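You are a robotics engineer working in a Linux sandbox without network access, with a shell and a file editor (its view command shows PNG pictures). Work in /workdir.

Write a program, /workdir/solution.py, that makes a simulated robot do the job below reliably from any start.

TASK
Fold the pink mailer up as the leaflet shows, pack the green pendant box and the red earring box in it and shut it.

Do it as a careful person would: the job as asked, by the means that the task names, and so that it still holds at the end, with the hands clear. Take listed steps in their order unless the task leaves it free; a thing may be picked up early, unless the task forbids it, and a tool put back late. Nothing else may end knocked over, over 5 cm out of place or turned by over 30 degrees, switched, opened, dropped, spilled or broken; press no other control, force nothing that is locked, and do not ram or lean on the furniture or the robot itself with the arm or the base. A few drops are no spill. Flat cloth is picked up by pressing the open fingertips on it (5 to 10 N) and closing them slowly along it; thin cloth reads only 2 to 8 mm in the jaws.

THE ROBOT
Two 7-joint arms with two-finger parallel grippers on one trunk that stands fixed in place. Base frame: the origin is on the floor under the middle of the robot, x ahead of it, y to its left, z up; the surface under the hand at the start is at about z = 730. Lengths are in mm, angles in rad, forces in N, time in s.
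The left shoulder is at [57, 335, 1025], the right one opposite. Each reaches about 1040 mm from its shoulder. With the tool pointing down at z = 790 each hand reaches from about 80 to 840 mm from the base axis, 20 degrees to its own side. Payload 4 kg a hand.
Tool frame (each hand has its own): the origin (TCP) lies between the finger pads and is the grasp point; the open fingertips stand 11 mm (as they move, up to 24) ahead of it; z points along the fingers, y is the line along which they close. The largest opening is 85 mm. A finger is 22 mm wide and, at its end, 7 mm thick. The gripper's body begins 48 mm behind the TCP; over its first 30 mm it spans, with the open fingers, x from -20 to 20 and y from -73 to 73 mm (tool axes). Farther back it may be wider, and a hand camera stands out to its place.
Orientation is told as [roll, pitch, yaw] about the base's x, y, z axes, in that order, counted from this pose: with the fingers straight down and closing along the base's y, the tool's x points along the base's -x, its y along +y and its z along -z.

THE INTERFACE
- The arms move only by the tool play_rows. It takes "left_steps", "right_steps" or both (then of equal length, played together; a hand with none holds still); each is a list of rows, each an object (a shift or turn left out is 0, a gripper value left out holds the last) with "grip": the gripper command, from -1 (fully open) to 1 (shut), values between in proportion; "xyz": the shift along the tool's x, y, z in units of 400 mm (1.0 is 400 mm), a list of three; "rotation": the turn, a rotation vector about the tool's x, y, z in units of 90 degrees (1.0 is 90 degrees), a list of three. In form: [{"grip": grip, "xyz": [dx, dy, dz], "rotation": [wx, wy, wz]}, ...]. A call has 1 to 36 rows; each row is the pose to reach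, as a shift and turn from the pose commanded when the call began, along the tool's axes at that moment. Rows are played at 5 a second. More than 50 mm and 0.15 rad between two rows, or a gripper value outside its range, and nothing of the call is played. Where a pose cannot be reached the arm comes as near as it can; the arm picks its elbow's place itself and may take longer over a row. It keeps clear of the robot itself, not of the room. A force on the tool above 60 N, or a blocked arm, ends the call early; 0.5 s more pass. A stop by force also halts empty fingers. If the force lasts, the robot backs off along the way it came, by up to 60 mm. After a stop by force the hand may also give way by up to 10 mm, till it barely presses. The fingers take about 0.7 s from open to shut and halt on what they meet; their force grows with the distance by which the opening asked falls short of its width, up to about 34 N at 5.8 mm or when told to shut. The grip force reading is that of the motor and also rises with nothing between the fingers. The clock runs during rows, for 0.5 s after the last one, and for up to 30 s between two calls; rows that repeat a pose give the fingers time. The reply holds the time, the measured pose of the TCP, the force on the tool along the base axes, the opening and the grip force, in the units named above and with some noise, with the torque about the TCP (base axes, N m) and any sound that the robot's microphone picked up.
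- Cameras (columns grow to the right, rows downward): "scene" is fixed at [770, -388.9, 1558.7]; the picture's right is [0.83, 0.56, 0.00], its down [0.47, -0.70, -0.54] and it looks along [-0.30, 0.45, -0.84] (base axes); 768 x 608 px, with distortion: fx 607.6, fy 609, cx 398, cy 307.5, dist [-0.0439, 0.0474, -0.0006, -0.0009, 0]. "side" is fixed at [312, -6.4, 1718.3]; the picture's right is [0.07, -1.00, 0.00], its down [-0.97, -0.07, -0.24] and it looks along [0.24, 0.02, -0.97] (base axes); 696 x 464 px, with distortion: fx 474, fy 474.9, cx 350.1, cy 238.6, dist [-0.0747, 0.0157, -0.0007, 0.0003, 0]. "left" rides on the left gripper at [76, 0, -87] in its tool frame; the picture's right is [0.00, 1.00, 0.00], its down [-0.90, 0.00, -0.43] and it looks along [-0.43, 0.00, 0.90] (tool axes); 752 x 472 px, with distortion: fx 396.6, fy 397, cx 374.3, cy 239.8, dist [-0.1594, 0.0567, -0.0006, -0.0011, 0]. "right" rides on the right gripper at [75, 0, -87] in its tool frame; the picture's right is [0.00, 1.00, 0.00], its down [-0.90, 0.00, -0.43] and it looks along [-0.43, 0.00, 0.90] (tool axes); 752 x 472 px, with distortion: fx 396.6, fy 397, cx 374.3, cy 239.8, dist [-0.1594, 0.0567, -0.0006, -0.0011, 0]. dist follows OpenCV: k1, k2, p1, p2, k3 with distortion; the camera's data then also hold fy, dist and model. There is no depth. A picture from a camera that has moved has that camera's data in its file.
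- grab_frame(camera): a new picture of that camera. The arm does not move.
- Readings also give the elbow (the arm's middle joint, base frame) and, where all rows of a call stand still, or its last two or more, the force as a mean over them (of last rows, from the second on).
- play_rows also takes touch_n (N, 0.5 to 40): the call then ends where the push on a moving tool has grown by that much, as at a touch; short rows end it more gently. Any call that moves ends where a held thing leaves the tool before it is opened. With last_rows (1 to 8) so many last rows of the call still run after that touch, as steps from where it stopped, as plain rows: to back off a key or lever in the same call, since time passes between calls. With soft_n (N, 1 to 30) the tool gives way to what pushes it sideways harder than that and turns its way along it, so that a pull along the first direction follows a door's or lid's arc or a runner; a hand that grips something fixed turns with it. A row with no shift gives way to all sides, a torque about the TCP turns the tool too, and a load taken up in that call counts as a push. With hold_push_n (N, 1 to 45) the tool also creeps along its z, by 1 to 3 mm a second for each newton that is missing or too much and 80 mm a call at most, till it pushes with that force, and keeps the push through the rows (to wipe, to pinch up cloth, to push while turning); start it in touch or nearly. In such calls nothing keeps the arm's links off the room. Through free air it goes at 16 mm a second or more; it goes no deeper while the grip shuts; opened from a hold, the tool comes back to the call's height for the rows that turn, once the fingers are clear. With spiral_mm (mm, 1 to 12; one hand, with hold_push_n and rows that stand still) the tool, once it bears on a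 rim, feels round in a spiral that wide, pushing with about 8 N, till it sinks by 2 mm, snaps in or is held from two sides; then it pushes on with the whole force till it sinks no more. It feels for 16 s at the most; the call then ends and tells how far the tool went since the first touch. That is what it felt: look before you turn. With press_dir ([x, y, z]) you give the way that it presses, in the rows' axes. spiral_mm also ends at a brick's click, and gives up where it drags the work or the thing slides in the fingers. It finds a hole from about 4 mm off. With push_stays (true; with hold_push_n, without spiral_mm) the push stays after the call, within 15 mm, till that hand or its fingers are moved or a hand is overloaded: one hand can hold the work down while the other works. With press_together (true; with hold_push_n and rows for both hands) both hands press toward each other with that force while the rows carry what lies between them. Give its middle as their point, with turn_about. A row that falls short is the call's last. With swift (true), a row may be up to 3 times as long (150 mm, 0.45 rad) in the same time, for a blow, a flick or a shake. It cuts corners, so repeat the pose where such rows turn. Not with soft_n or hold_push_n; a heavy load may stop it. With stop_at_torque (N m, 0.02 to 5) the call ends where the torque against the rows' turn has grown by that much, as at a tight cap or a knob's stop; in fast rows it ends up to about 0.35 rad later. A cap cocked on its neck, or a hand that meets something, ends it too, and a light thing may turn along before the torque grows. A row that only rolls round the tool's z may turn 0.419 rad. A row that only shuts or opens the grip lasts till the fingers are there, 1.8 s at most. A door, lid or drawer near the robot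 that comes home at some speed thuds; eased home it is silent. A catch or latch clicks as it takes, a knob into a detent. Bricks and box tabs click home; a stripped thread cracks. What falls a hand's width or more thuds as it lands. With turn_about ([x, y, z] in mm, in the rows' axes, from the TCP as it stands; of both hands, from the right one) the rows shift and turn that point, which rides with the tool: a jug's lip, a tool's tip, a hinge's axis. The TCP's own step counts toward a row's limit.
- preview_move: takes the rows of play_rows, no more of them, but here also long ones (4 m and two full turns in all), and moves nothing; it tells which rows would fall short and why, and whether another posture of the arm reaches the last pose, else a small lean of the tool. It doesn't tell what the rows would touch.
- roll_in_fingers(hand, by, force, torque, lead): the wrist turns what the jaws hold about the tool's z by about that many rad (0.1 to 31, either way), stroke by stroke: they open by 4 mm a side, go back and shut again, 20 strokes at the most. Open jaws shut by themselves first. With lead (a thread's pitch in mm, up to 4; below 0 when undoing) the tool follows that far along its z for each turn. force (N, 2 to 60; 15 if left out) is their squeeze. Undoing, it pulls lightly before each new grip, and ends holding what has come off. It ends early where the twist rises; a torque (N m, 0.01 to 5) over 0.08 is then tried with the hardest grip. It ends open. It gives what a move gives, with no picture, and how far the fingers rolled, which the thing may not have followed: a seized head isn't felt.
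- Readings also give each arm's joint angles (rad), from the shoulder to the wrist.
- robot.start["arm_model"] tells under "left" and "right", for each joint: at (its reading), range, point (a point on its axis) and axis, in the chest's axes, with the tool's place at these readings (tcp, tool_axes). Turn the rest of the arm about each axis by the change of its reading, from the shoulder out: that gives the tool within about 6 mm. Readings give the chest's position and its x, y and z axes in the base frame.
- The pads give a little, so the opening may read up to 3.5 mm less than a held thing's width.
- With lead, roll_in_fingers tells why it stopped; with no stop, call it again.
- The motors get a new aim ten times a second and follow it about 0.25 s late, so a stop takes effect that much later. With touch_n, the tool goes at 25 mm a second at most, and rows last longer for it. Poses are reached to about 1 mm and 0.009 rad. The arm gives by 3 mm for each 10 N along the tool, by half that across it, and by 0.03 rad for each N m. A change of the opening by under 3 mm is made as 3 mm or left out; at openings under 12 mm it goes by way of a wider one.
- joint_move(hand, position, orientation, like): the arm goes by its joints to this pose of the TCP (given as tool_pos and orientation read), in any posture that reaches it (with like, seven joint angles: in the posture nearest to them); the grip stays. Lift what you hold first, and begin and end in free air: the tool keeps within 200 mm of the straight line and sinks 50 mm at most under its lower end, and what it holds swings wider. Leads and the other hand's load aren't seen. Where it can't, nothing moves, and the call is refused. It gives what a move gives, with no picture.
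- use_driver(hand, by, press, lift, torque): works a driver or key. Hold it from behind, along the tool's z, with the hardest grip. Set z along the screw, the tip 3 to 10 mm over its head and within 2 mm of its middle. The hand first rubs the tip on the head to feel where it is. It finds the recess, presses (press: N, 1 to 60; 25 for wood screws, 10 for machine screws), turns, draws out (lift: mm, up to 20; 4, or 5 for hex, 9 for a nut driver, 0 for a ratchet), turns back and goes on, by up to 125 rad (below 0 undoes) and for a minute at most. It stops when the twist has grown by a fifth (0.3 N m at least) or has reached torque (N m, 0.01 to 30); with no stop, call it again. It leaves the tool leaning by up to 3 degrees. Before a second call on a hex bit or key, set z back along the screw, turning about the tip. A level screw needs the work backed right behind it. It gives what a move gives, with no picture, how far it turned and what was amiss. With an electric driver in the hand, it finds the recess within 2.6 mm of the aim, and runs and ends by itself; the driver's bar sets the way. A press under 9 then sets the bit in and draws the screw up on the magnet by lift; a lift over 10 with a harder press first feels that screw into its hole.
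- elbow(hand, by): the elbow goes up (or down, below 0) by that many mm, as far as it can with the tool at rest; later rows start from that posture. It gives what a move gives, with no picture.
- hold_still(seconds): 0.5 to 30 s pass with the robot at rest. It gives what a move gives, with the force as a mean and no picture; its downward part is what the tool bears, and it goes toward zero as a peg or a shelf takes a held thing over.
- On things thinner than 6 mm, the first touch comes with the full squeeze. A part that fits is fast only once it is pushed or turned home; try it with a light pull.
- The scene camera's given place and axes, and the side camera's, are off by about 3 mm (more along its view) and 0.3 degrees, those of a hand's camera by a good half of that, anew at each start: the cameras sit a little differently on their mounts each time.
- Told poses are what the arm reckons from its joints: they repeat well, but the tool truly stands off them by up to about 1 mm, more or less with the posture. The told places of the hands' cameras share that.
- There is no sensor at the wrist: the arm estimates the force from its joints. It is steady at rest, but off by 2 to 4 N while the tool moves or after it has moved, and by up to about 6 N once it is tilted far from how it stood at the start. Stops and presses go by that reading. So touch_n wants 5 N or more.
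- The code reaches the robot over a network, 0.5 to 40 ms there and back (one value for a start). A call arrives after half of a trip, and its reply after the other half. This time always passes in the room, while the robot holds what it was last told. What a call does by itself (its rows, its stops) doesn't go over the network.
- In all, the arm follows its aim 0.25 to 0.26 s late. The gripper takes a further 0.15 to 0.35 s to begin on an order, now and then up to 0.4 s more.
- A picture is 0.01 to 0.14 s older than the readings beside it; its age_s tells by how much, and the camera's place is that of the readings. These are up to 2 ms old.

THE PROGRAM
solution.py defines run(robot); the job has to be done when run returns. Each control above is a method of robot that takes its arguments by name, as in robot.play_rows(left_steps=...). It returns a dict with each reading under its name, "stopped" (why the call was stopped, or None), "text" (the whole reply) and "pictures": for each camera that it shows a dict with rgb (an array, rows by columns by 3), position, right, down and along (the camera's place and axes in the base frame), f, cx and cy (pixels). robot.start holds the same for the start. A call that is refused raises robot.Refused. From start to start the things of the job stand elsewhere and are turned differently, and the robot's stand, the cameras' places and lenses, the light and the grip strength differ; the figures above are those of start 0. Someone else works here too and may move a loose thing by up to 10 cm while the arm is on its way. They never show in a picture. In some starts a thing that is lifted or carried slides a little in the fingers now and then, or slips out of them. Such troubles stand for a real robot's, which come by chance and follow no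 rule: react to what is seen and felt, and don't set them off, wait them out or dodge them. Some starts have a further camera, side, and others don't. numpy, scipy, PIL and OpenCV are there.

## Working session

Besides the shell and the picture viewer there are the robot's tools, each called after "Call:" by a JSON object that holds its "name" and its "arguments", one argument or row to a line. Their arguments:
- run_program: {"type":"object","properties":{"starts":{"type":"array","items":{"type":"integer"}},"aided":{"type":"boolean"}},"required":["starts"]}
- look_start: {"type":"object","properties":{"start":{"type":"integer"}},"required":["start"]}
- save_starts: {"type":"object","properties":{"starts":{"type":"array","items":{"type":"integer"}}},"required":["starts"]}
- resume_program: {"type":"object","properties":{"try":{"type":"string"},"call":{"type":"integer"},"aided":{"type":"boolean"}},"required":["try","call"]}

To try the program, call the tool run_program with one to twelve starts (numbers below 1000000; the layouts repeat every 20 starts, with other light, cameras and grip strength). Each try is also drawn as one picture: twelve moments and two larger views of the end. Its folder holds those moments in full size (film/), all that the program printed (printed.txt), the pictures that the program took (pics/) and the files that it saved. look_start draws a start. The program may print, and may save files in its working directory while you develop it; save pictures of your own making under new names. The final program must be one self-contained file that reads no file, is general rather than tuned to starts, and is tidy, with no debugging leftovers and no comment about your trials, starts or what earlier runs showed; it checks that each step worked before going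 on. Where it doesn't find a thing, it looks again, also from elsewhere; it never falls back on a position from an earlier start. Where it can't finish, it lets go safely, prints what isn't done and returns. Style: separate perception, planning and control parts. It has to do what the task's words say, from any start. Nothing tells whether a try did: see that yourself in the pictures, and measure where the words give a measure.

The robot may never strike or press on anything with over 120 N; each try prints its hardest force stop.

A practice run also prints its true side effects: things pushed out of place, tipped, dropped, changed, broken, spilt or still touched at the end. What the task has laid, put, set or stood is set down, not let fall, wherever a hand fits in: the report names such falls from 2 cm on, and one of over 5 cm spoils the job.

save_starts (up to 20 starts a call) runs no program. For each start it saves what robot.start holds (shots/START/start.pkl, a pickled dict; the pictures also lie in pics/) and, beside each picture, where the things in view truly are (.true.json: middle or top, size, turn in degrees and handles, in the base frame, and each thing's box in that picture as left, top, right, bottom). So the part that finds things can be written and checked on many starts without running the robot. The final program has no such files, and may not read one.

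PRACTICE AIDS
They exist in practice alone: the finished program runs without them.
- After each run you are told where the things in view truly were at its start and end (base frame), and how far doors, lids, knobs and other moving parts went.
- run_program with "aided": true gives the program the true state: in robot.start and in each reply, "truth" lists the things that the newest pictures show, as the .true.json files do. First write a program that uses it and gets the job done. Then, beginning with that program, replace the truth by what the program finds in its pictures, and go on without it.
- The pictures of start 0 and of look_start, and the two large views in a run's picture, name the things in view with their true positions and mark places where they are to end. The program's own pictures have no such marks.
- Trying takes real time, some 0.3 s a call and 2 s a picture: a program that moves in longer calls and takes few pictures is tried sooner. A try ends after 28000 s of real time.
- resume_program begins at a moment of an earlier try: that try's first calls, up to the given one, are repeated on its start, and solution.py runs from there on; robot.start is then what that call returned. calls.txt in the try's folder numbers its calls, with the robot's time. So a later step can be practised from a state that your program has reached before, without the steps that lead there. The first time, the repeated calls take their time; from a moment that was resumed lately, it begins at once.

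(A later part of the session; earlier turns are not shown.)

```bash
cd /workdir/dev; cat d_ctl.py e_steps.py dev_job.py dev_truth.py
```

```text
# ---------------------------------------------------------------- control

ROWS_PER_CALL = 36
ARM_GIVE = 0.5


class Hands:
    """Moves the two hands along poses in the bench frame and keeps their readings."""

    def __init__(self, robot):
        self.robot = robot
        self.reading = robot.start
        self.aim = {hand: self.measured(hand) for hand in SIGN}
        self.unloaded = {}
        self.clicks = 0

    def measured(self, hand):
        turned = Rotation.from_euler("xyz", self.reading[hand + "_orientation"]).as_matrix()
        axes, opening = TO_BENCH @ turned @ np.diag([-1.0, 1.0, -1.0]), self.opening(hand)
        tip = from_base(self.reading[hand + "_tool_pos"]) + axes[:, 2] * tip_reach(opening)
        return Pose(tip, -137 * SIGN[hand], opening=opening).turned_to(axes)

    def opening(self, hand):
        return float(np.clip(self.reading[hand + "_width"], 0, FULL_OPENING))

    def force(self, hand):
        return TO_BENCH @ np.asarray(self.reading[hand + "_ft_force"], float)

    def resync(self, hand):
        """Takes the place that the hand has reached as its aim."""
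        aim, real = self.aim[hand], self.measured(hand)
        tip = real.tcp + real.axes[:, 2] * tip_reach(aim.opening)
        self.aim[hand] = real.but(tip=tip, opening=aim.opening, squeeze=aim.squeeze)

    def rows(self, hand, poses):
        tcp, axes = self.aim[hand].tcp, self.aim[hand].axes
        return [{"xyz": (axes.T @ (pose.tcp - tcp) / 400).tolist(),
                 "rotation": (Rotation.from_matrix(axes.T @ pose.axes).as_rotvec() / (np.pi / 2)).tolist(),
                 "grip": 1.0 if pose.squeeze else float(np.clip(1 - 2 * pose.opening / FULL_OPENING, -1, 1))}
                for pose in poses]

    def call(self, batch, options):
        """One call of the robot; tells why it was stopped, or None."""
        self.reading = self.robot.play_rows(**{hand + "_steps": self.rows(hand, poses) for hand, poses in batch.items()}, **options)
        self.clicks += sum(line.count("click") for line in self.reading["text"].splitlines() if line.startswith("heard"))
        self.aim.update({hand: poses[-1] for hand, poses in batch.items()})
        if self.reading["stopped"]:
            for hand in SIGN:
                self.resync(hand)
        for hand in batch:
            if "hold_push_n" in options or hand + " hand out of reach" in self.reading["text"]:
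                self.resync(hand)
        return self.reading["stopped"]

    def play(self, poses, carrying=False, **options):
        """Plays equally long lists of poses, one for each moving hand. Card that shifts in the fingers ends
        nothing, unless a thing is being carried, and a touch that was asked for just ends the move."""
        size = min(ROWS_PER_CALL, len(next(iter(poses.values()))))
        bearing = {hand: [self.aim[hand]] for hand in self.unloaded if hand not in poses}
        stopped = self.call({hand: some[:size] for hand, some in poses.items()}, options)
        if stopped and "as much as was asked" in stopped:
            return
        if stopped and (carrying or "left the tool" not in stopped):
            raise Mishap(stopped.split(";")[0])
        if stopped:
            size = int(re.search(r"row (\d+)", stopped + " row 1")[1]) - 1
            if bearing:
                self.move_both(bearing, pace=10)
        elif "hold_push_n" not in options and any(np.linalg.norm(self.aim[hand].tip - some[size - 1].tip) > 25 for hand, some in poses.items()):
            raise Mishap("a pose is out of reach")
        rest = {hand: some[size:] for hand, some in poses.items() if some[size:]}
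        if rest:
            self.move_both(rest, carrying=carrying, **options)

    def move_both(self, ways, pace=45.0, turning=8.0, **options):
        """Takes each hand through its list of poses, in step, by at most pace mm and turning degrees a row."""
        last = {hand: self.aim[hand] for hand in ways}
        poses = {hand: [] for hand in ways}
        for index in range(max(len(way) for way in ways.values())):
            goal = {hand: way[min(index, len(way) - 1)] for hand, way in ways.items()}
            count = max(rows_between(last[hand], goal[hand], pace, turning) for hand in ways)
            for hand in ways:
                poses[hand] += [last[hand].toward(goal[hand], (row + 1) / count) for row in range(count)]
            last = goal
        self.play(poses, **options)

    def move(self, hand, *way, **options):
        self.move_both({hand: way}, **options)

    def press(self, hand, force):
        """From just over a surface, bears on it with that force and with next to none along it."""
        self.unloaded[hand] = self.aim[hand]
        wanted = self.force(hand) + vec(0, 0, force)
        shift = vec(*unit((SHOULDER[hand] - self.aim[hand].tip)[:2]) * 0.11 * force, -2 - 0.38 * force)
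        for _ in range(4):
            self.move(hand, *[self.aim[hand].shifted(*shift)] * 2, pace=8)
            shift = (self.force(hand) - wanted) * ARM_GIVE
            if np.linalg.norm(shift) < 2:
                break

    def ease(self, hand, height=0.0):
        """Ends a press and lifts the hand."""
        free = self.unloaded.pop(hand)
        self.move(hand, free, free.shifted(z=height), pace=14)

    def push_along(self, hand, poses, direction, force):
        """Follows poses while pushing that way with a steady force, then backs off."""
        self.play({hand: poses}, hold_push_n=force, press_dir=(self.aim[hand].axes.T @ direction).tolist())
        self.move(hand, self.aim[hand].shifted(*-direction * (ARM_GIVE * force + 12)), pace=10)
        self.resync(hand)

    def wait(self, seconds):
        self.reading = self.robot.hold_still(seconds=seconds)


def rows_between(start, end, pace, turning):
    shift, tilt = np.linalg.norm(end.tip - start.tip), np.linalg.norm(end.lean - start.lean)
    twist, spread = abs(end.twist - start.twist), abs(end.opening - start.opening)
    if shift + tilt + spread < 1e-6:
        return max(1, int(np.ceil(twist / 22)))
    angle = np.hypot(twist + tilt * np.radians(np.linalg.norm(start.lean + end.lean)) / 4 * (twist > 0), tilt)
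    swing = (shift + 24 * np.radians(tilt) + spread / 5) / 48
    return max(1, int(np.ceil(max(shift / pace, swing, angle / turning) - 1e-6)))


# ---------------------------------------------------------------- the job

class Job:
    def __init__(self, hands, eyes):
        self.hands, self.eyes = hands, eyes
        self.place = None

    def at(self, hand, pose):
        """A pose in the mailer's frame as that hand's pose in the bench frame."""
        return placed(hand, pose, self.place)

    def follow(self, hand, poses, **options):
        return self.hands.move(hand, *[self.at(hand, pose) for pose in poses], **options)

    def travel(self, goals, height=CLEAR_HEIGHT):
        """Brings hands up, over and down to poses in the bench frame."""
        ways = {}
        for hand, goal in goals.items():
            start = self.hands.aim[hand]
            ways[hand] = [start.at_height(max(start.tip[2], height)), goal.at_height(max(goal.tip[2], height)), goal]
        self.hands.move_both(ways)

    def hold_down(self, hand, pose, force):
        self.follow(hand, [pose.shifted(z=2)], pace=25)
        self.hands.press(hand, force)

    def lift_edge(self, hand, first, second, direction):
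        self.follow(hand, first[:1], pace=12)
        self.hands.push_along(hand, [self.at(hand, pose) for pose in first], spin(self.place[2]) @ direction, 11)
        self.follow(hand, [second[0].at_height(30), second[0]], pace=15); self.show('ajar')
        self.follow(hand, second[1:], pace=4)

    def raise_front_wall(self):
        holder = LEFT if self.place[2] > 12 else RIGHT
        pusher, sign = OTHER[holder], SIGN[holder]
        hold = Pose((38, 32, 5), -180, (32, 6)).mirrored(sign)
        first, second, fold = front_lifting_ways(26 * sign)
        self.travel({holder: self.at(holder, hold.at_height(40)), pusher: self.at(pusher, second[0].at_height(40))})
        self.hold_down(holder, hold, 42); self.show('held')
        self.lift_edge(pusher, first, second, vec(0, 1, 0)); self.show('lifted')
        self.follow(pusher, fold, pace=8)
        self.hands.wait(2); self.show('up')
        self.follow(pusher, fold[-2::-1] + [fold[0].shifted(y=-15), fold[0].shifted(y=-15, z=50)], pace=15)
        self.hands.ease(holder, 25); self.show('done')

    def slide_to(self, goal):
        hand = LEFT
        wide = front_pinch(0, 78, 60).shifted(y=-8, z=4)
        self.travel({hand: self.at(hand, wide), RIGHT: Pose((goal[0] + 260, goal[1] + 100, 170), -180, (25, 0))}, height=90)
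        pinch = front_pinch(0, 78)
        self.follow(hand, [pinch.but(opening=30, squeeze=False)] * 2 + [pinch] * 5); self.show('pinched')
        start, way = vec(*self.place), []
        for share in np.linspace(0, 1, 7):
            self.place = start + share * (vec(*goal) - start)
            way.append(self.at(hand, pinch.shifted(z=4)))
        self.hands.move(hand, *way, self.at(hand, pinch), pace=12, turning=3); self.show('slid')

    def raise_back_wall(self):
        hold = Pose((50, 190, 5), -180, (28, 8))
        self.travel({RIGHT: self.at(RIGHT, hold.at_height(40))})
        self.hold_down(RIGHT, hold, 20); self.show('held')
        way = [front_pinch(floor, wall, sunk=sunk) for floor, wall, sunk in
               ((0, 78, 0), (15, 85, 0), (30, 92, 0), (45, 99, 0.5), (60, 106, 1), (75, 112, 1.5), (90, 116, 2),
                (102, 118, 2), (115, 120, 2))]
        self.follow(LEFT, way[1:], pace=12)
        self.hands.wait(5); self.show('over')
        self.follow(LEFT, way[-2:4:-1] + [front_pinch(66, 110)], pace=14); self.show('eased')
        self.hands.ease(RIGHT)
        self.follow(RIGHT, [hold.shifted(x=20, z=25), hold.shifted(x=150, z=50)], pace=25); self.show('off')
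        self.follow(LEFT, [front_pinch(floor, 110) for floor in (52, 39, 26, 13, 0, 0, 0, 0, 0, 0)], pace=14); self.show('down')
        self.follow(LEFT, [front_pinch(0, wall) for wall in (96, 84, 72)], pace=14)
        free = front_pinch(0, 72, 60).shifted(y=-6, z=4)
        self.follow(LEFT, [free] * 4 + [free.backed(60)]); self.show('let go')

    def overbend_walls(self):
        holder, pusher = RIGHT, LEFT
        hold = side_hold(True)
        fold = overbending_way(1, 45, [0] * 7)
        ready = face_at(1, 45, 120, 30, side_lean=-12)
        self.travel({holder: self.at(holder, hold.at_height(40)), pusher: self.at(pusher, ready)}, height=90)
        self.hold_down(holder, hold, 42); self.show('held')
        self.follow(pusher, fold, pace=10)
        self.hands.wait(7); self.show('front over')
        self.follow(pusher, fold[-2:0:-1] + [fold[1].at_height(90)], pace=15); self.show('front done')
        fold = overbending_way(-1, 45, (32, 32, 28, 20, 12, 5, 0))
        fold = fold[2:]
        behind = face_at(-1, 45, 215, 150, side_lean=-12)
        self.follow(pusher, [face_at(1, 45, 60, 255, side_lean=-12), behind.at_height(255), behind], pace=40); self.show('behind')
        self.follow(pusher, [face_at(-1, 45, *q, side_lean=-12) for q in ((150, 140, 15), (110, 140, 28), (76, 140, 32), (66, 90, 32))], pace=10); self.show('in')
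        self.follow(pusher, fold, pace=10)
        self.hands.wait(7); self.show('back over')
        self.follow(pusher, fold[-2::-1] + [fold[0].shifted(y=35, z=10)], pace=15)
        self.hands.ease(holder, 25); self.show('done')


    def swap(self, goals):
        """Brings hands out to their own sides of the standing mailer, turns them there and takes them in
        to poses in its frame."""
        ways = {}
        for hand, goal in goals.items():
            start, goal = self.hands.aim[hand], self.at(hand, goal)
            park = self.at(hand, Pose((215 * SIGN[hand], -25, 130), 0))
            ways[hand] = [start.at_height(max(start.tip[2], 95)), park.but(twist=start.twist, opening=start.opening),
                          park.but(twist=goal.twist, opening=goal.opening), goal.at_height(max(goal.tip[2], 95)), goal]
        self.hands.move_both(ways)

    def fold_ears(self, hand):
        sign = SIGN[hand]
        hold = floor_hold().mirrored(sign)
        front, back = ([pose.mirrored(sign) for pose in ear_way(way_in)] for way_in in (1, -1))
        self.swap({OTHER[hand]: hold.at_height(40), hand: front[0].shifted(x=35 * sign, z=12)})
        self.hold_down(OTHER[hand], hold, 30); self.show('held')
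        for way in (front, back):
            self.follow(hand, [way[0].shifted(x=35 * sign, z=12)], pace=30)
            self.follow(hand, way, pace=10)
            self.hands.wait(5); self.show('over')
            self.follow(hand, way[-2:4:-1] + [way[5].shifted(x=45 * sign, z=12)], pace=16); self.show('ear')
        self.hands.ease(OTHER[hand], 10)

    def sided(self, hand, poses, **options):
        """Follows poses that are told for the right hand, or their mirror image with the left."""
        return self.follow(hand, [pose.mirrored(SIGN[hand]) for pose in poses], **options)

    def raise_side(self, hand):
        sign = SIGN[hand]
        first, second, arc, leave = side_lifting_ways()
        self.lift_edge(hand, *([pose.mirrored(sign) for pose in way] for way in (first, second)), vec(-sign, 0, 0)); self.show('lifted')
        self.sided(hand, arc, pace=7)
        self.hands.wait(3); self.show('arc')
        self.sided(hand, leave, pace=16); self.show('raised')

    def crease_strip(self, hand):
        ready = strip_clamp(38, 26, 50, out=12)
        self.sided(hand, [ready.backed(85), ready], pace=20); self.show('ready')
        self.sided(hand, [strip_clamp(50, 18, 24, 6), strip_clamp(65, 10, 20, 4), strip_clamp(80, 10, 16)], pace=7)
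        self.sided(hand, [strip_clamp(80, 10)] * 2); self.show('clamped')
        self.sided(hand, [strip_clamp(outer, lean, push=push) for outer, lean, push in
                          ((65, 6, 0), (50, 0, 2), (35, -8, 5), (22, -18, 9), (16, -27, 11))], pace=6)
        self.hands.wait(5); self.show('creased')
        self.sided(hand, [strip_clamp(30, -27, push=2), strip_clamp(45, -24), strip_clamp(55, -22)], pace=7)
        self.sided(hand, [strip_clamp(55, -22, 60, 8), strip_clamp(55, -10, 60, 70), Pose((175, SIDE_Y, 125), 0, (30, -3), 45)], pace=15)
        self.show('free')

    def steady_far_side(self, hand, folded):
        """Bears on the other side's top. Loose ears there are drawn together, which sets the walls upright."""
        opening = 0 if folded else 78
        self.hands.ease(hand, 95)
        self.sided(hand, [side_top(opening, 100), side_top(opening, 70)], pace=30)
        self.hands.unloaded[hand] = self.hands.aim[hand]
        way = [(0, 58)] if folded else [(78, 61), (67, 58), (56, 55), (46, 52)]
        self.sided(hand, [side_top(*step) for step in way], pace=4)
        self.hands.unloaded[hand] = self.hands.aim[hand].at_height(70); self.show('steady')

    def roll_side(self, hand):
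        way = rolling_way()
        self.sided(hand, way[:1], pace=20)
        self.sided(hand, way[1:4], pace=8); self.show('roll')
        self.sided(hand, way[4:7], pace=8); self.show('roll')
        self.sided(hand, way[7:], pace=8); self.show('roll')
        self.sided(hand, [side_squeeze(opening) for opening in (24, 18, 12, 9.4, 9.4)]); self.show('squeezed')
        self.sided(hand, [side_squeeze(9.4, -10)] * 3, pace=3); self.show('dragged')
        self.sided(hand, [side_squeeze(9.4, 7), side_squeeze(9.4, 7).but(opening=30, squeeze=False)], pace=8)
        top = Pose((75, SIDE_Y, 74), 0, (0, -3))
        self.sided(hand, [side_squeeze(9.4, 85).but(opening=30, squeeze=False), top.at_height(85), top], pace=25); self.show('over')
        self.sided(hand, [top.at_height(54)] * 3, pace=4); self.show('home')
        self.sided(hand, [top, top.at_height(100)], pace=14)

    def fold_side(self, hand, second):
        holder, sign = OTHER[hand], SIGN[hand]
        hold = floor_hold(-36 if second else -45).mirrored(sign)
        start = side_lifting_ways()[1][0].at_height(40).mirrored(sign)
        self.swap({holder: hold.at_height(40), hand: start} if second else {hand: start})
        self.hold_down(holder, hold, 42); self.show('held')
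        self.raise_side(hand)
        self.crease_strip(hand); self.look()
        self.steady_far_side(holder, second)
        self.roll_side(hand)
        self.hands.ease(holder, 30); self.look(); self.show('side done')

    def pack(self, spot, width, side):
        grip = box_grip(width)
        held = placed(RIGHT, grip, spot)
        wide = held.but(opening=width + 26, squeeze=False)
        self.travel({RIGHT: wide.backed(60)}, height=110)
        self.hands.move(RIGHT, wide, held, held, pace=20); self.show('gripped')
        berth = box_berth(grip, side)
        over = berth.backed(75)
        self.hands.move(RIGHT, held.at_height(100), pace=25, carrying=True)
        self.follow(RIGHT, [grip.but(tip=(225, -12, 100)), over.shifted(y=-10, z=12), over], pace=30, carrying=True); self.show('over')
        self.follow(RIGHT, [berth.backed(14)], pace=15, carrying=True)
        self.follow(RIGHT, [berth.backed(-3)], touch_n=5, carrying=True); self.show('down')
        down = self.hands.aim[RIGHT].but(opening=width + 5, squeeze=False)
        self.hands.move(RIGHT, down, down, down.backed(30), down.backed(85), pace=15); self.show('out')
        self.follow(RIGHT, [Pose((225, -12, 110), 0, (0, -5), width + 5)])

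    def push_round(self, hand, way, seconds=5):
        """Takes a panel along to the end of the way, lets its crease set and eases it back."""
        self.follow(hand, way[1:], pace=10)
        self.hands.wait(seconds); self.show('over')
        self.follow(hand, way[-2:-7:-1], pace=14); self.show('eased')

    def fold_lid_panels(self):
        flap, wing = flap_way(), [pose.mirrored(-1) for pose in wing_way(3)]
        ready = lid_clamp(50).backed(100)
        self.swap({RIGHT: ready.shifted(x=80), LEFT: Pose((-200, 0, 250), 90, (-20, 0))})
        self.follow(RIGHT, [ready, lid_clamp(50), lid_clamp(20), lid_clamp(), lid_clamp()], pace=20); self.show('clamped')
        self.follow(LEFT, [flap[0].shifted(x=-90, z=45), flap[0].shifted(z=45), flap[0]], pace=30)
        self.push_round(LEFT, flap)
        self.follow(LEFT, [flap[4].shifted(z=25), flap[4].shifted(x=-150, z=25), wing[0].shifted(x=-50, z=40), wing[0]], pace=30); self.show('at wing')
        self.push_round(LEFT, wing)
        self.follow(LEFT, [wing[4].shifted(x=-40)], pace=20)
        self.follow(RIGHT, [lid_clamp(30), lid_clamp(50).backed(20), ready], pace=20); self.show('unclamped')
        wing, hold = wing_way(7), load_hold_way()
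        behind = wing[0].shifted(x=60, y=15, z=20)
        self.hands.move_both({LEFT: [self.at(LEFT, pose) for pose in (Pose((-190, -60, 130), 90, (-25, 0)), hold[0].shifted(x=-30, z=30), hold[0])],
                              RIGHT: [self.at(RIGHT, pose) for pose in (ready.shifted(x=60), behind.shifted(x=40, z=40), behind)]})
        self.follow(LEFT, hold[1:-1], pace=25)
        self.hold_down(LEFT, hold[-1], 38); self.show('held')
        self.follow(RIGHT, wing[:1], pace=25)
        self.push_round(RIGHT, wing)
        self.follow(RIGHT, [wing[4].shifted(x=40)], pace=20); self.show('wings')
        self.hands.ease(LEFT)
        self.follow(LEFT, hold[-2::-1], pace=25); self.show('free')

    def shut_lid(self):
        top = lid_straddle(UPRIGHT, 70)
        self.follow(RIGHT, [Pose((190, 20, 215), -90, (20, 0)), top.shifted(x=150, z=45).but(lean=(10, 0)), top.shifted(z=30), top.shifted(z=8)]); self.show('top')
        self.follow(RIGHT, [lid_straddle(lid, 80) for lid in (90, 80, 70, 62)], pace=8); self.show(62)
        stop = backstop()
        self.follow(LEFT, [stop.shifted(x=-150, y=25, z=50), stop.shifted(y=25, z=10), stop], pace=25); self.show('backstop')
        for lid, flap in ((52, 90), (46, 106), (40, 120), (33, 124), (26, 122), (20, 116)):
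            self.follow(RIGHT, [lid_straddle(lid, flap)], pace=5); self.show((lid, flap))
        for step in ((19, 22, 58), (12, 12, 66), (5, 4, 66), (-3, 0, 66)):
            self.follow(RIGHT, [lid_press(*step)], pace=6); self.show(step)
        self.hands.wait(5)
        self.follow(RIGHT, [lid_press(-3, 0, 66).shifted(z=60)], pace=12)
        self.follow(LEFT, [stop.shifted(y=25, z=10), stop.shifted(x=-100, y=25, z=100)], pace=25); self.show('shut')
class DevJob(Job):
    frames=[]; quiet=()
    def __init__(s,robot):
        s.spy=Spy(robot); Job.__init__(s,Hands(s.spy),None); s.rep=type(robot).__name__=='Replica'
    def look(s,cam='side'):
        s.spy.pic(cam); s.place=s.spy.place()
    def show(s,n):
        if s.rep: s.frames.append((n,s.spy.r.snap()))
        if s.quiet and n not in s.quiet: return
        R=spin(-s.place[2]); F=lambda h:'%.0f,%.0f,%.0f'%tuple(R@s.hands.force(h)); P=lambda h:'%.0f,%.0f,%.0f'%tuple(R@(s.hands.measured(h).tip-vec(*s.place[:2],0)))
        if s.rep:
            print(n,s.changes(),' '.join(w for w in s.spy.r.report().replace(' ear','E').replace('right ','r').replace('left ','l').split(' ') if not(w[1:6]=='.pad>' and 30<float(w.split(':')[1])<47) and not w.startswith(('floor>green','floor>red')) and not(w[:6]=='floor>' and 'inner' in w and float(w.split(':')[1])<9))); return
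        print(f"{n} #{s.spy.n} t{s.spy.t:.0f} L[{P(LEFT)}|{F(LEFT)}] R[{P(RIGHT)}|{F(RIGHT)}]",s.changes())
    def changes(s):
        A=s.spy.angles(); prev=getattr(s,'prev',{}); ab=lambda n:''.join(w[0] for w in n.split()).upper() if ' ' in n else n
        ch={n:a for n,a in sorted(A.items()) if abs(a-prev.get(n,0))>1.2}; s.prev={**prev,**ch}
        return ' '.join(f'{ab(n)}={a:.0f}' for n,a in ch.items())+' |'+s.spy.line().split('|')[1]+' w%.0f,%.0f'%(s.hands.opening(LEFT),s.hands.opening(RIGHT))

import pickle, time
SHORT={'front wall':'front','back wall':'back','lid':'lid','tuck flap':'flap'}
for _s in('left','right'):
    for _a,_b in(('front ear','front ear'),('back ear','back ear'),('outer wall','outer'),('wall top','top'),('inner wall','inner'),('lid wing','wing')): SHORT[f'{_s} {_a}']=f'{_s} {_b}'
class Spy:
    """wraps the robot, remembers the truth"""
    def __init__(s,robot):
        s.r=robot; s.start=robot.start; s.Refused=robot.Refused; s.truth={}; s.fresh={}; s.n=0; s.note(robot.start)
    def note(s,r):
        t=r.get('truth')
        if t:
            if isinstance(t,dict): t=t.get('things',[])
            s.fresh={x['name']:x for x in t}; s.truth.update(s.fresh)
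        if 't' in r: s.t=r['t']
        return r
    def __getattr__(s,n):
        f=getattr(s.r,n)
        def g(**k):
            r=s.note(f(**k)); s.n+=1
            if n!='preview_move':
                ex=[l[:160] for l in r.get('text','').split('\n') if any(w in l for w in('sound','short','reach','click'))]
                if r.get('stopped') or ex: print(f'  #{s.n} {n}:',(r.get('stopped') or '')[:100],ex or '')
            return r
        return g
    def angles(s,src=None): return {SHORT[n[12:]]:t['now'] for n,t in (src or s.truth).items() if n[12:] in SHORT and n.startswith('pink mailer')}
    def place(s,n='pink mailer'):
        t=s.truth[n]; return (*from_base(t['centre'])[:2],t['yaw']+90)
    def line(s):
        ab=lambda n:''.join(w[0] for w in n.split()).upper() if ' ' in n else n
        fr=s.angles(s.fresh); m=s.truth['pink mailer']
        return ' '.join(f"{ab(n)}={a:.0f}{'' if n in fr else '?'}" for n,a in sorted(s.angles().items()) if abs(a)>1.5)+' |%.0f %.0f %.0f'%s.place()+(f" tilt{m['tilt']}" if m['tilt'] else '')+('' if 'pink mailer' in s.fresh else '?')
    def pic(s,cam,name=None):
        p=s.grab_frame(camera=cam)['pictures'][cam]
        if name: cv2.imwrite(name+'.png',p['rgb'][...,::-1]); pickle.dump((p,s.truth),open(name+'.pkl','wb'))
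        return p
def put(place,pose):
    R=spin(place[2]); return pose.but(tip=R@pose.tip+vec(place[0],place[1],0),twist=pose.twist+place[2],lean=R[:2,:2]@pose.lean)
```

```bash
cd /workdir/dev; cat old/c_plan.py old/b_pose.py | head -260; for f in t4.py t5.py t6.py t7.py t8.py t9.py t10.py s3.py sim.py v1.py; do echo "## $f"; cat $f; done
```

```text
# ---------------------------------------------------------------- planning

CARD = 2.6
HALF_FINGER = 11.0
WALL_HINGE, WALL = 54.0, 64.0
FLAP_HINGE, FLAP = 223.6, 56.9
CLEAR_HEIGHT = 150.0


def edge_lifts(hinge, length):
    """Two ways of an upright finger's face, as (distance from the floor's middle, height). On the first it
    is pushed against the edge of a flat panel and takes it up by friction, far enough to leave it ajar.
    On the second it meets the edge from lower down and stays under it."""
    first = [(hinge + 3 + length * cos(angle), length * sin(angle)) for angle in [0] * 6 + list(range(3, 37, 3))]
    second = [(hinge + length + 8, 0), (hinge + length - 6, 0)]
    return first, second + [(hinge + (length - 6) * cos(angle), length * sin(angle) - 12) for angle in (18, 26, 34, 42)]


def on_wall(angle, radius=50.0):
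    """(distance from the floor's middle, height) of a point on the outside of a wall folded that far."""
    return (WALL_HINGE + radius * cos(angle) + CARD / 2 * sin(angle),
            CARD / 2 + radius * sin(angle) - CARD / 2 * cos(angle))


def face_at(way_in, x, along, height, lean=0.0, side_lean=0.0):
    """Shut fingers outside the front (way_in 1) or the back (-1) wall, with their leading corner there."""
    pose = Pose((x, -way_in * along, height), -180, (side_lean, -way_in * lean))
    return pose.but(tip=pose.tip - way_in * HALF_FINGER * pose.axes[:, 0])


def side_hold(camera_out):
    """The right hand's open fingertips on the flat right side, outside the sweep of the ears."""
    return Pose((143, 0, 8), -270 if camera_out else -90, (27, 0), 76)


def front_lifting_ways(x):
    away = -12 * np.sign(x)
    first, second = ([face_at(1, x, *point) for point in way] for way in edge_lifts(WALL_HINGE, WALL))
    push = [face_at(1, x, 84, 36, side_lean=away / 2), face_at(1, x, 68, 44, side_lean=away)]
    return first, second, push + [face_at(1, x, *on_wall(angle), side_lean=away) for angle in (90, 104, 118)]


def front_pinch(floor, wall, opening=CARD, sunk=0.0):
    """The left hand on the front wall, with the floor raised about its back edge and the wall at that
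    angle to the table."""
    hinge = vec(WALL_HINGE, CARD / 2) + (2 * WALL_HINGE - sunk) * vec(-cos(floor), sin(floor))
    y, z = hinge + 33 * vec(-cos(wall), sin(wall))
    return Pose((-30, y, z), 90, (0, wall - 90), opening, squeeze=opening == CARD)


def overbending_way(way_in, x, leans):
    return [face_at(way_in, x, *on_wall(angle), lean=lean, side_lean=-12)
            for angle, lean in zip((60, 75, 90, 105, 120, 135, 147), leans)]


def floor_hold(x=-45):
    """The left hand's shut fingers on the floor, leaning away from the right side."""
    return Pose((x, -8, 4), -90, (np.interp(x, (-45, -36), (-12, -14)), -2))


def ear_way(way_in):
    """The right hand's way round the hinge of the front (way_in 1) or the back (-1) ear."""
    way = []
    for angle in np.arange(-20, 151, 17):
        x, y = vec(80, -56) + 33 * vec(cos(angle), sin(angle)) + np.hypot(7 * sin(angle), 12 * cos(angle)) * vec(sin(angle), -cos(angle))
        swing = np.interp(angle, (20, 150), (4, 8) if way_in > 0 else (0, 12))
        way.append(Pose((x, way_in * y, 14), 0, (48, way_in * swing)))
    return way


SIDE_HINGE, SIDE, SIDE_Y = 83.0, 65.2, -4.0


def side_lifting_ways():
    """The right hand's ways that take up the flat side's end and then raise the whole side."""
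    def face(x, z):
        return Pose((x + HALF_FINGER, 0, z), -90)
    first, second = ([face(*point) for point in way] for way in edge_lifts(152, 65))
    arc = [face(SIDE_HINGE + 104 * cos(angle), 104 * sin(angle)) for angle in (36, 48, 60, 72, 84, 93)]
    return first, second, [face(183, 47)] + arc, [arc[3], face(190, 100), face(204, 140).but(lean=(15, 0))]


def strip_clamp(outer, lean, opening=CARD, out=3.0, push=0.0):
    """The right hand over the narrow top strip, with the outer wall raised that far."""
    x, z = vec(SIDE_HINGE, CARD / 2) + (SIDE - push) * vec(cos(outer), sin(outer)) + out * vec(sin(lean), cos(lean))
    return Pose((x, SIDE_Y, z), 0, (lean, -2), opening, squeeze=opening == CARD)


def straddle(inner, outer):
    """The right hand with its pads' ends at these two points (x, z)."""
    across = vec(*inner) - vec(*outer)
    x, z = (vec(*inner) + vec(*outer)) / 2
    return Pose((x, SIDE_Y, z), 0, (np.degrees(np.arctan2(across[1], -across[0])), -3), np.linalg.norm(across))


def rolling_way():
    """The right hand's way from outside the half-raised side until its fingers hang on both sides of it."""
    return [straddle(inner, outer) for inner, outer in (
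        ((150, 88), (173, 49)), ((100, 84), (122, 44)), ((78, 92), (100, 52)), ((60, 92), (84.5, 54)),
        ((42, 78), (84.5, 46)), ((42, 52), (84.5, 36)), ((48, 36), (84.5, 30)), ((52, 22), (84.3, 22)),
        ((52, 10), (84.3, 10)))]


def side_squeeze(opening, height=10.0):
    """The right hand round the rolled side, with its outer pad flat on the outer wall."""
    return Pose((84.3 - opening / 2, SIDE_Y, height), 0, (0, -3), opening, squeeze=opening < 10)


def side_top(opening, height):
    """The right hand over the right side's top."""
    return Pose((82 if opening else 79, 0, height), -270, (0, -3), opening)


def box_grip(width, lean=5.0):
    """The hand round a box that is that wide, in the box's own frame."""
    return Pose((0, 0, 7), 0, (0, -lean), width, squeeze=True)


def box_berth(grip, side):
    """That grip with the box on the mailer's floor, on the left (side -1) or the right (1). The hand is
    tilted toward the middle so that its links pass over the side wall."""
    tilt = 13
    return grip.but(tip=(33.5 * side, 3, CARD + grip.opening / 2 * sin(tilt) + grip.tip[2]),
                    lean=(-tilt * side, grip.lean[1]))


LID_HINGE, LID, WING_HINGE = vec(55.4, 66.3), 104.6, 71.5
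UPRIGHT = 91.5


def along_lid(lid, distance, flap=None, beyond=0.0):
    """(y, z) on the outside of the lid, raised that far, or of the flap, folded that far."""
    point = LID_HINGE + distance * vec(-cos(lid), sin(lid))
    slope = lid if flap is None else lid - flap
    return point + beyond * vec(-cos(slope), sin(slope)) + CARD / 2 * vec(sin(slope), cos(slope))


def lid_clamp(opening=CARD):
    """The right hand on the upright lid, reaching in over the flat wing."""
    y, z = along_lid(UPRIGHT, 51) - vec(CARD / 2, 0)
    return Pose((55, y, z), -270, (48, 1), opening, squeeze=opening == CARD)


def flap_way():
    """The left hand's way over the top of the upright lid, folding the flap."""
    way = []
    for angle in (-14, 0, 18, 36, 54, 72, 90, 104, 118, 132):
        normal = vec(sin(UPRIGHT - angle), cos(UPRIGHT - angle))
        y, z = along_lid(UPRIGHT, LID, angle, 40) + 6.8 * abs(normal[0]) * normal
        way.append(Pose((0, y, z + 4), 90, (-20, 0)))
    return way


def wing_way(give):
    """The right hand's way round the wing's hinge. The lid gives way to the push by that much."""
    way = []
    for angle in (-22, 0, 20, 40, 60, 80, 100, 120, 140, 160):
        normal = vec(-sin(angle), -cos(angle))
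        x, y = vec(WING_HINGE, 56.8) + 38 * vec(cos(angle), -sin(angle)) - (2 + np.hypot(5 * sin(angle), 7 * cos(angle))) * normal
        y += give * np.interp(angle, (0, 40, 80, 140), (0, -0.7, 0, 1))
        way.append(Pose((x, y, 110), -90, (62, np.interp(angle, (40, 160), (0, -22)))))
    return way


def load_hold_way():
    """The left hand's way under the flap onto the larger box in the mailer."""
    return [Pose(tip, 270, (-4, lean)) for tip, lean in (((-150, -55, 90), 0), ((-32, -50, 82), -10), ((-32, -24, 74), -12),
                                                       ((-32, -14, 45), -12), ((-32, -5, 26), -12))]


def backstop():
    """The left hand's shut fingers against the back wall."""
    return Pose((0, 66, 36), 180, (-35, 28))


def lid_straddle(lid, flap, opening=48.0):
    """The right hand with its front pad's end on the flap. Once the lid is low the other one bears on it."""
    lean = max(0.0, np.degrees(np.arcsin((36 * sin(flap) + CARD / 2) / opening)) - lid)
    y, z = along_lid(lid, LID, flap, 36) + opening / 2 * vec(cos(lean), sin(lean))
    return Pose((8, y, z), -270, (6, -lean), opening)


def lid_press(lid, lean, opening):
    """The right hand with its back finger's end on the lid and the other finger clear of the flap."""
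    y, z = along_lid(lid, LID - 42) - opening / 2 * vec(cos(lean), sin(lean))
    return Pose((8, y, z), -270, (6, -lean), opening)

# ---------------------------------------------------------------- hand poses

DOWN = np.array([[0.0, -1.0, 0.0], [-1.0, 0.0, 0.0], [0.0, 0.0, -1.0]])
FULL_OPENING = 85.0


def tip_reach(opening):
    """How far the fingertips stand ahead of the TCP."""
    return np.sqrt(57.15 ** 2 - (opening / 2 - 5.7) ** 2) - 32.9


def leaning(lean):
    size = np.hypot(*lean)
    return turn((-lean[1] / size, lean[0] / size, 0), size) if size > 1e-6 else np.eye(3)


class Pose:
    """A hand's pose, told by the point between its fingertips.

    twist: the turn about the fingers; at 0 they close along x and the camera is on the robot's side.
    lean: the way (x, y) in which the hand's body leans from upright, as long as the angle.
    opening: the gap between the fingers; with squeeze they are told to shut on a thing that wide.
    """

    def __init__(self, tip, twist, lean=(0, 0), opening=0.0, squeeze=False):
        self.tip, self.twist, self.lean = vec(*tip), float(twist), vec(*lean)
        self.opening, self.squeeze = float(opening), squeeze

    @classmethod
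    def of_tool(cls, hand, tcp, axes, opening):
        body = -axes[:, 2]
        sideways = np.hypot(*body[:2])
        lean = body[:2] / max(sideways, 1e-9) * np.degrees(np.arctan2(sideways, body[2]))
        upright = leaning(lean).T @ axes @ DOWN.T
        twist = np.degrees(np.arctan2(upright[1, 0], upright[0, 0]))
        return cls(tcp + axes[:, 2] * tip_reach(opening), in_range(hand, twist), lean, opening)

    @property
    def axes(self):
        return leaning(self.lean) @ spin(self.twist) @ DOWN

    @property
    def tcp(self):
        return self.tip - self.axes[:, 2] * tip_reach(self.opening)

    def but(self, **changes):
        return Pose(**{**vars(self), **changes})

    def shifted(self, x=0.0, y=0.0, z=0.0):
        return self.but(tip=self.tip + vec(x, y, z))

    def at_height(self, z):
        return self.but(tip=(*self.tip[:2], z))

    def backed(self, distance):
        return self.but(tip=self.tip - distance * self.axes[:, 2])

    def mirrored(self, sign):
        """The right hand's pose as it is for sign 1, the left hand's counterpart for sign -1."""
        return self.but(tip=self.tip * (sign, 1, 1), twist=self.twist * sign, lean=self.lean * (sign, 1))

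    def toward(self, other, share):
        def mix(name):
            return getattr(self, name) * (1 - share) + getattr(other, name) * share
        return Pose(mix("tip"), mix("twist"), mix("lean"), mix("opening"), other.squeeze)


def in_range(hand, twist):
    """The same twist within the turns that this hand's wrist can make."""
    middle = -137 * SIGN[hand]
    return (twist - middle + 180) % 360 - 180 + middle

## t4.py
def run(robot):
    j=DevJob(robot); j.look()
    j.follow(LEFT,[face_at(-1,45,130,80,side_lean=-12,lean=25),face_at(-1,45,190,200,side_lean=-12),Pose((-190,170,200),-180),Pose((-215,0,130),-180)])
    j.fold_ears(RIGHT); j.look(); j.fold_ears(LEFT); j.look(); j.fold_side(LEFT,False); print(j.hands.reading['left_width'])
    j.spy.pic('scene','a'); j.spy.pic('left','b')
## t5.py
def run(robot):
    j=DevJob(robot); h=j.hands; j.look(); j.spy.pic('left'); j.spy.pic('scene'); j.look(); j.show('start')
    def sh(n):
        A=j.spy.angles(); o,t,i=(A['left '+k] for k in('outer','top','inner'))
        print(n,o,t,i,'tabX %.1f z %.1f'%(83+65.2*cos(o)+6.8*cos(o+t)+66*cos(o+t+i),1.3+65.2*sin(o)+6.8*sin(o+t)+66*sin(o+t+i)),h.force(LEFT).round(),h.measured(LEFT).tip[0].round(1),[l for l in h.reading['text'].split('\n') if not l.startswith(('left','right','chest','t:'))])
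    hold=floor_hold(-52).mirrored(-1).but(lean=(16,-2))
    j.follow(RIGHT,[hold.at_height(85).but(opening=44),hold.at_height(85),hold.at_height(30)]); j.hold_down(RIGHT,hold,40); j.show('held')
    P=lambda x,z=6:Pose((-x+11,-4,z),0,(0,-3),0)
    S=lambda x,z=7:Pose((-x-16,-4,z),0,(0,-3),32)
    j.follow(LEFT,[S(66,100),S(66)]); sh('in')
    for x in np.arange(71,84,1.):
        j.follow(LEFT,[S(x)]*2); sh(x)
    for x in np.arange(82,70,-2.):
        j.follow(LEFT,[S(x)]*2); sh(x)
## t6.py
def run(robot):
    j=DevJob(robot); h=j.hands; j.look(); j.spy.pic('left'); j.spy.pic('scene'); j.look(); j.show('start')
    def sh(n):
        A=j.spy.angles(); o,t,i=(A['left '+k] for k in('outer','top','inner'))
        print(n,o,t,i,'tabX %.1f z %.1f'%(83+65.2*cos(o)+6.8*cos(o+t)+66*cos(o+t+i),1.3+65.2*sin(o)+6.8*sin(o+t)+66*sin(o+t+i)),h.force(LEFT).round(),h.measured(LEFT).tip[2].round(1),h.opening(LEFT),h.reading['left_grasp_force'],h.measured(LEFT).lean.round(1))
    P=lambda z,w,sq=False,x=79.6:Pose((-x,-4,z),0,(0,-3),w,sq)
    j.follow(LEFT,[P(28,32,x=68.3),P(10,32,x=68.3)],pace=8); sh('deep')
    for w in(24,18,12):
        j.follow(LEFT,[P(10,w,x=84.3-max(w,9.4)/2)]*2); sh(w)
    j.follow(LEFT,[P(10,9,True)]*2); sh('sq')
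    for z in (6,2,-2,-6,-10):
        j.follow(LEFT,[P(z,9,True)]*2); sh(z)
    j.follow(LEFT,[P(6,9,True)]*2); sh('eased')
    j.follow(LEFT,[P(8,30)]*2); h.wait(2); sh('open')
## t7.py
def run(robot):
    j=DevJob(robot); h=j.hands; j.spy.pic('left'); j.spy.pic('scene'); j.look(); j.place=(-124,400,0); j.show('start')
    top=Pose((-75,-4,76),0,(0,-3))
    j.follow(RIGHT,[Pose((-10,-4,60),0,(30,-3)),Pose((20,-4,120),0,(30,-3)),Pose((120,-4,120),0,(30,-3))])
    j.follow(LEFT,[Pose((-110,-4,100),0,(-30,-3)),top.at_height(100),top]); j.follow(LEFT,[top.at_height(54)]*3,pace=4); j.show('home'); j.follow(LEFT,[top,top.at_height(100)],pace=14); j.look()
    j.fold_side(RIGHT,True); j.spy.pic('scene'); j.show('end')
## t8.py
def run(robot):
    j=DevJob(robot); j.quiet=('held','ajar','done'); j.place=j.spy.place(); j.raise_front_wall()
## t9.py
def run(robot):
    j=DevJob(robot); h=j.hands; j.spy.pic('scene'); j.look(); j.show('start')
    h.move_both({LEFT:[j.at(LEFT,Pose((-120,-30,130),270,(-10,0))),j.at(LEFT,Pose((-215,-25,150),270,(-20,0)))],RIGHT:[j.at(RIGHT,Pose((120,-25,130),0,(10,0))),j.at(RIGHT,Pose((225,-25,130),0))]})
    for n,w,s in(('green pendant box',50,-1),('red earring box',46,1)):
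        j.spy.pic('scene'); j.look(); x,y,a=j.spy.place(n); a=(a+90)%180-90 if w==50 else (a+45)%90-45; print(n,x,y,a)
        j.pack((x,y,a),w,s); j.look(); print(np.round(j.spy.place(n),1),j.spy.truth[n]['tilt'],j.spy.truth[n]['centre'])
    j.spy.pic('scene'); j.show('end')
## t10.py
def run(robot):
    j=DevJob(robot); h=j.hands; j.spy.pic('scene'); j.look(); j.show('start')
    j.fold_lid_panels(); j.spy.pic('scene'); j.look(); j.show('panels')
    j.shut_lid(); j.spy.pic('scene'); j.look(); j.show('end')
## s3.py
from sim import *
G=load(); P=G['Pose']
LK={'front':88.5,'back':88.8}
for s in('left','right'): LK.update({s+' front ear':89.5,s+' back ear':89.5,s+' outer':89.7,s+' top':90,s+' inner':89.5})
mode=sys.argv[1]
bx=[('green',(50,72,20),(121,702,-23)),('red',(46,46,22),(76,562,8))] if mode=='pack' else [('green',(50,72,20),(-160,402,0,2.7)),('red',(46,46,22),(-89,402,0,2.7))]
r=RP.Replica((-125,399,0),boxes=bx,locked=LK); j=G['DevJob'](r); j.look()
j.follow('left',[P((-250,-20,200),0)]); j.follow('right',[P((250,-20,200),0)]); j.show('start')
if mode=='pack':
    for n,w,s in(('green',50,-1),('red',46,1)):
        j.pack(j.spy.place(n),w,s); print(np.round(j.spy.place(n),1),j.spy.truth[n]['tilt'])
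else:
    j.fold_lid_panels(); j.look(); r.save('/tmp/b1.pkl'); j.shut_lid()
RP.film(j.frames[1:],'/workdir/view/z.png',view=(0,0) if mode=='pack' else (60,15),cols=6,size=250,scale=.6)
## sim.py
import sys,time,numpy as np; sys.path.insert(0,'/workdir/dev')
import replica as RP
def load(*extra):
    G={}; exec(compile(''.join(open('/workdir/dev/'+f).read() for f in('a_head.py','b_pose.py','c_plan.py','d_ctl.py','e_steps.py','dev_truth.py','dev_job.py')+extra),'sol','exec'),G); return G
## v1.py
import sys,time,pickle,numpy as np,cv2
G={}; exec(compile(open('a_head.py').read()+open('p_see.py').read(),'see','exec'),G); globals().update(G)
L=pickle.load(open('layouts.pkl','rb'))
def tp(t): return vec(-t['centre'][1],t['centre'][0],(t['yaw']+270)%360-180)
def draw(fit,k,rgb):
    im=cv2.resize(np.ascontiguousarray(rgb[...,::-1]),None,fx=2,fy=2,interpolation=cv2.INTER_CUBIC); e=fit.edges(2)[k]; fr=fit.shape.frames(fit.state)
    for p,s in zip(e.picture.pixels(carried(fr,e.owner,e.flat),fit.offsets),e.strength): cv2.circle(im,tuple(np.round(p*2+.5).astype(int)),2,(0,200,0) if s>.5 else (255,0,0),-1)
    return im
if __name__=='__main__':
  E=[]
  for i in range(20):
    st=pickle.load(open(f'../shots/{i}/start.pkl','rb')); t0=time.time(); P={n:Picture(n,d) for n,d in st['pictures'].items() if n!='side'}; off=defaultdict(lambda:np.zeros(6))
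    f=Fit(MAILER,state_at((0,0,0)),list(P.values()),off); pts=MAILER.skin(f.state,22)
    sc=f.search(pts,np.full(len(pts),1/len(pts)),(-60,480),380,range(-180,180,5),7); c=place_of(f.state)-tp(L[i]['pink mailer']); t1=time.time()
    f.pictures=[P['left'],P['right']]; f.refine(); e=place_of(f.state)-tp(L[i]['pink mailer']); E.append(e)
    out=f'{i} sc{sc:.2f} {np.round(c)} {np.round(e,1)} sup{f.support():.2f} n{len(f.strengths())} t{t1-t0:.1f},{time.time()-t1:.1f}'
    if i==8: cv2.imwrite('../view/z.png',draw(f,0,st['pictures']['left']['rgb']))
    for B in(GREEN_BOX,RED_BOX):
        g=Fit(B,B.state((0,0,0)),list(P.values()),off); sc=g.search(*B.probes(),(50,560),380,range(-90,90,10) if B is GREEN_BOX else range(-45,45,10),4); c=place_of(g.state)-tp(L[i][B.name])
        g.pictures=f.pictures; g.refine(widths=(8,5,3,3)); out+=f' | {sc:.2f} {np.round(c)} {np.round(place_of(g.state)-tp(L[i][B.name]),1)} {g.support():.2f}'
    print(out)
  print(np.mean(E,0),np.std(E,0))
```

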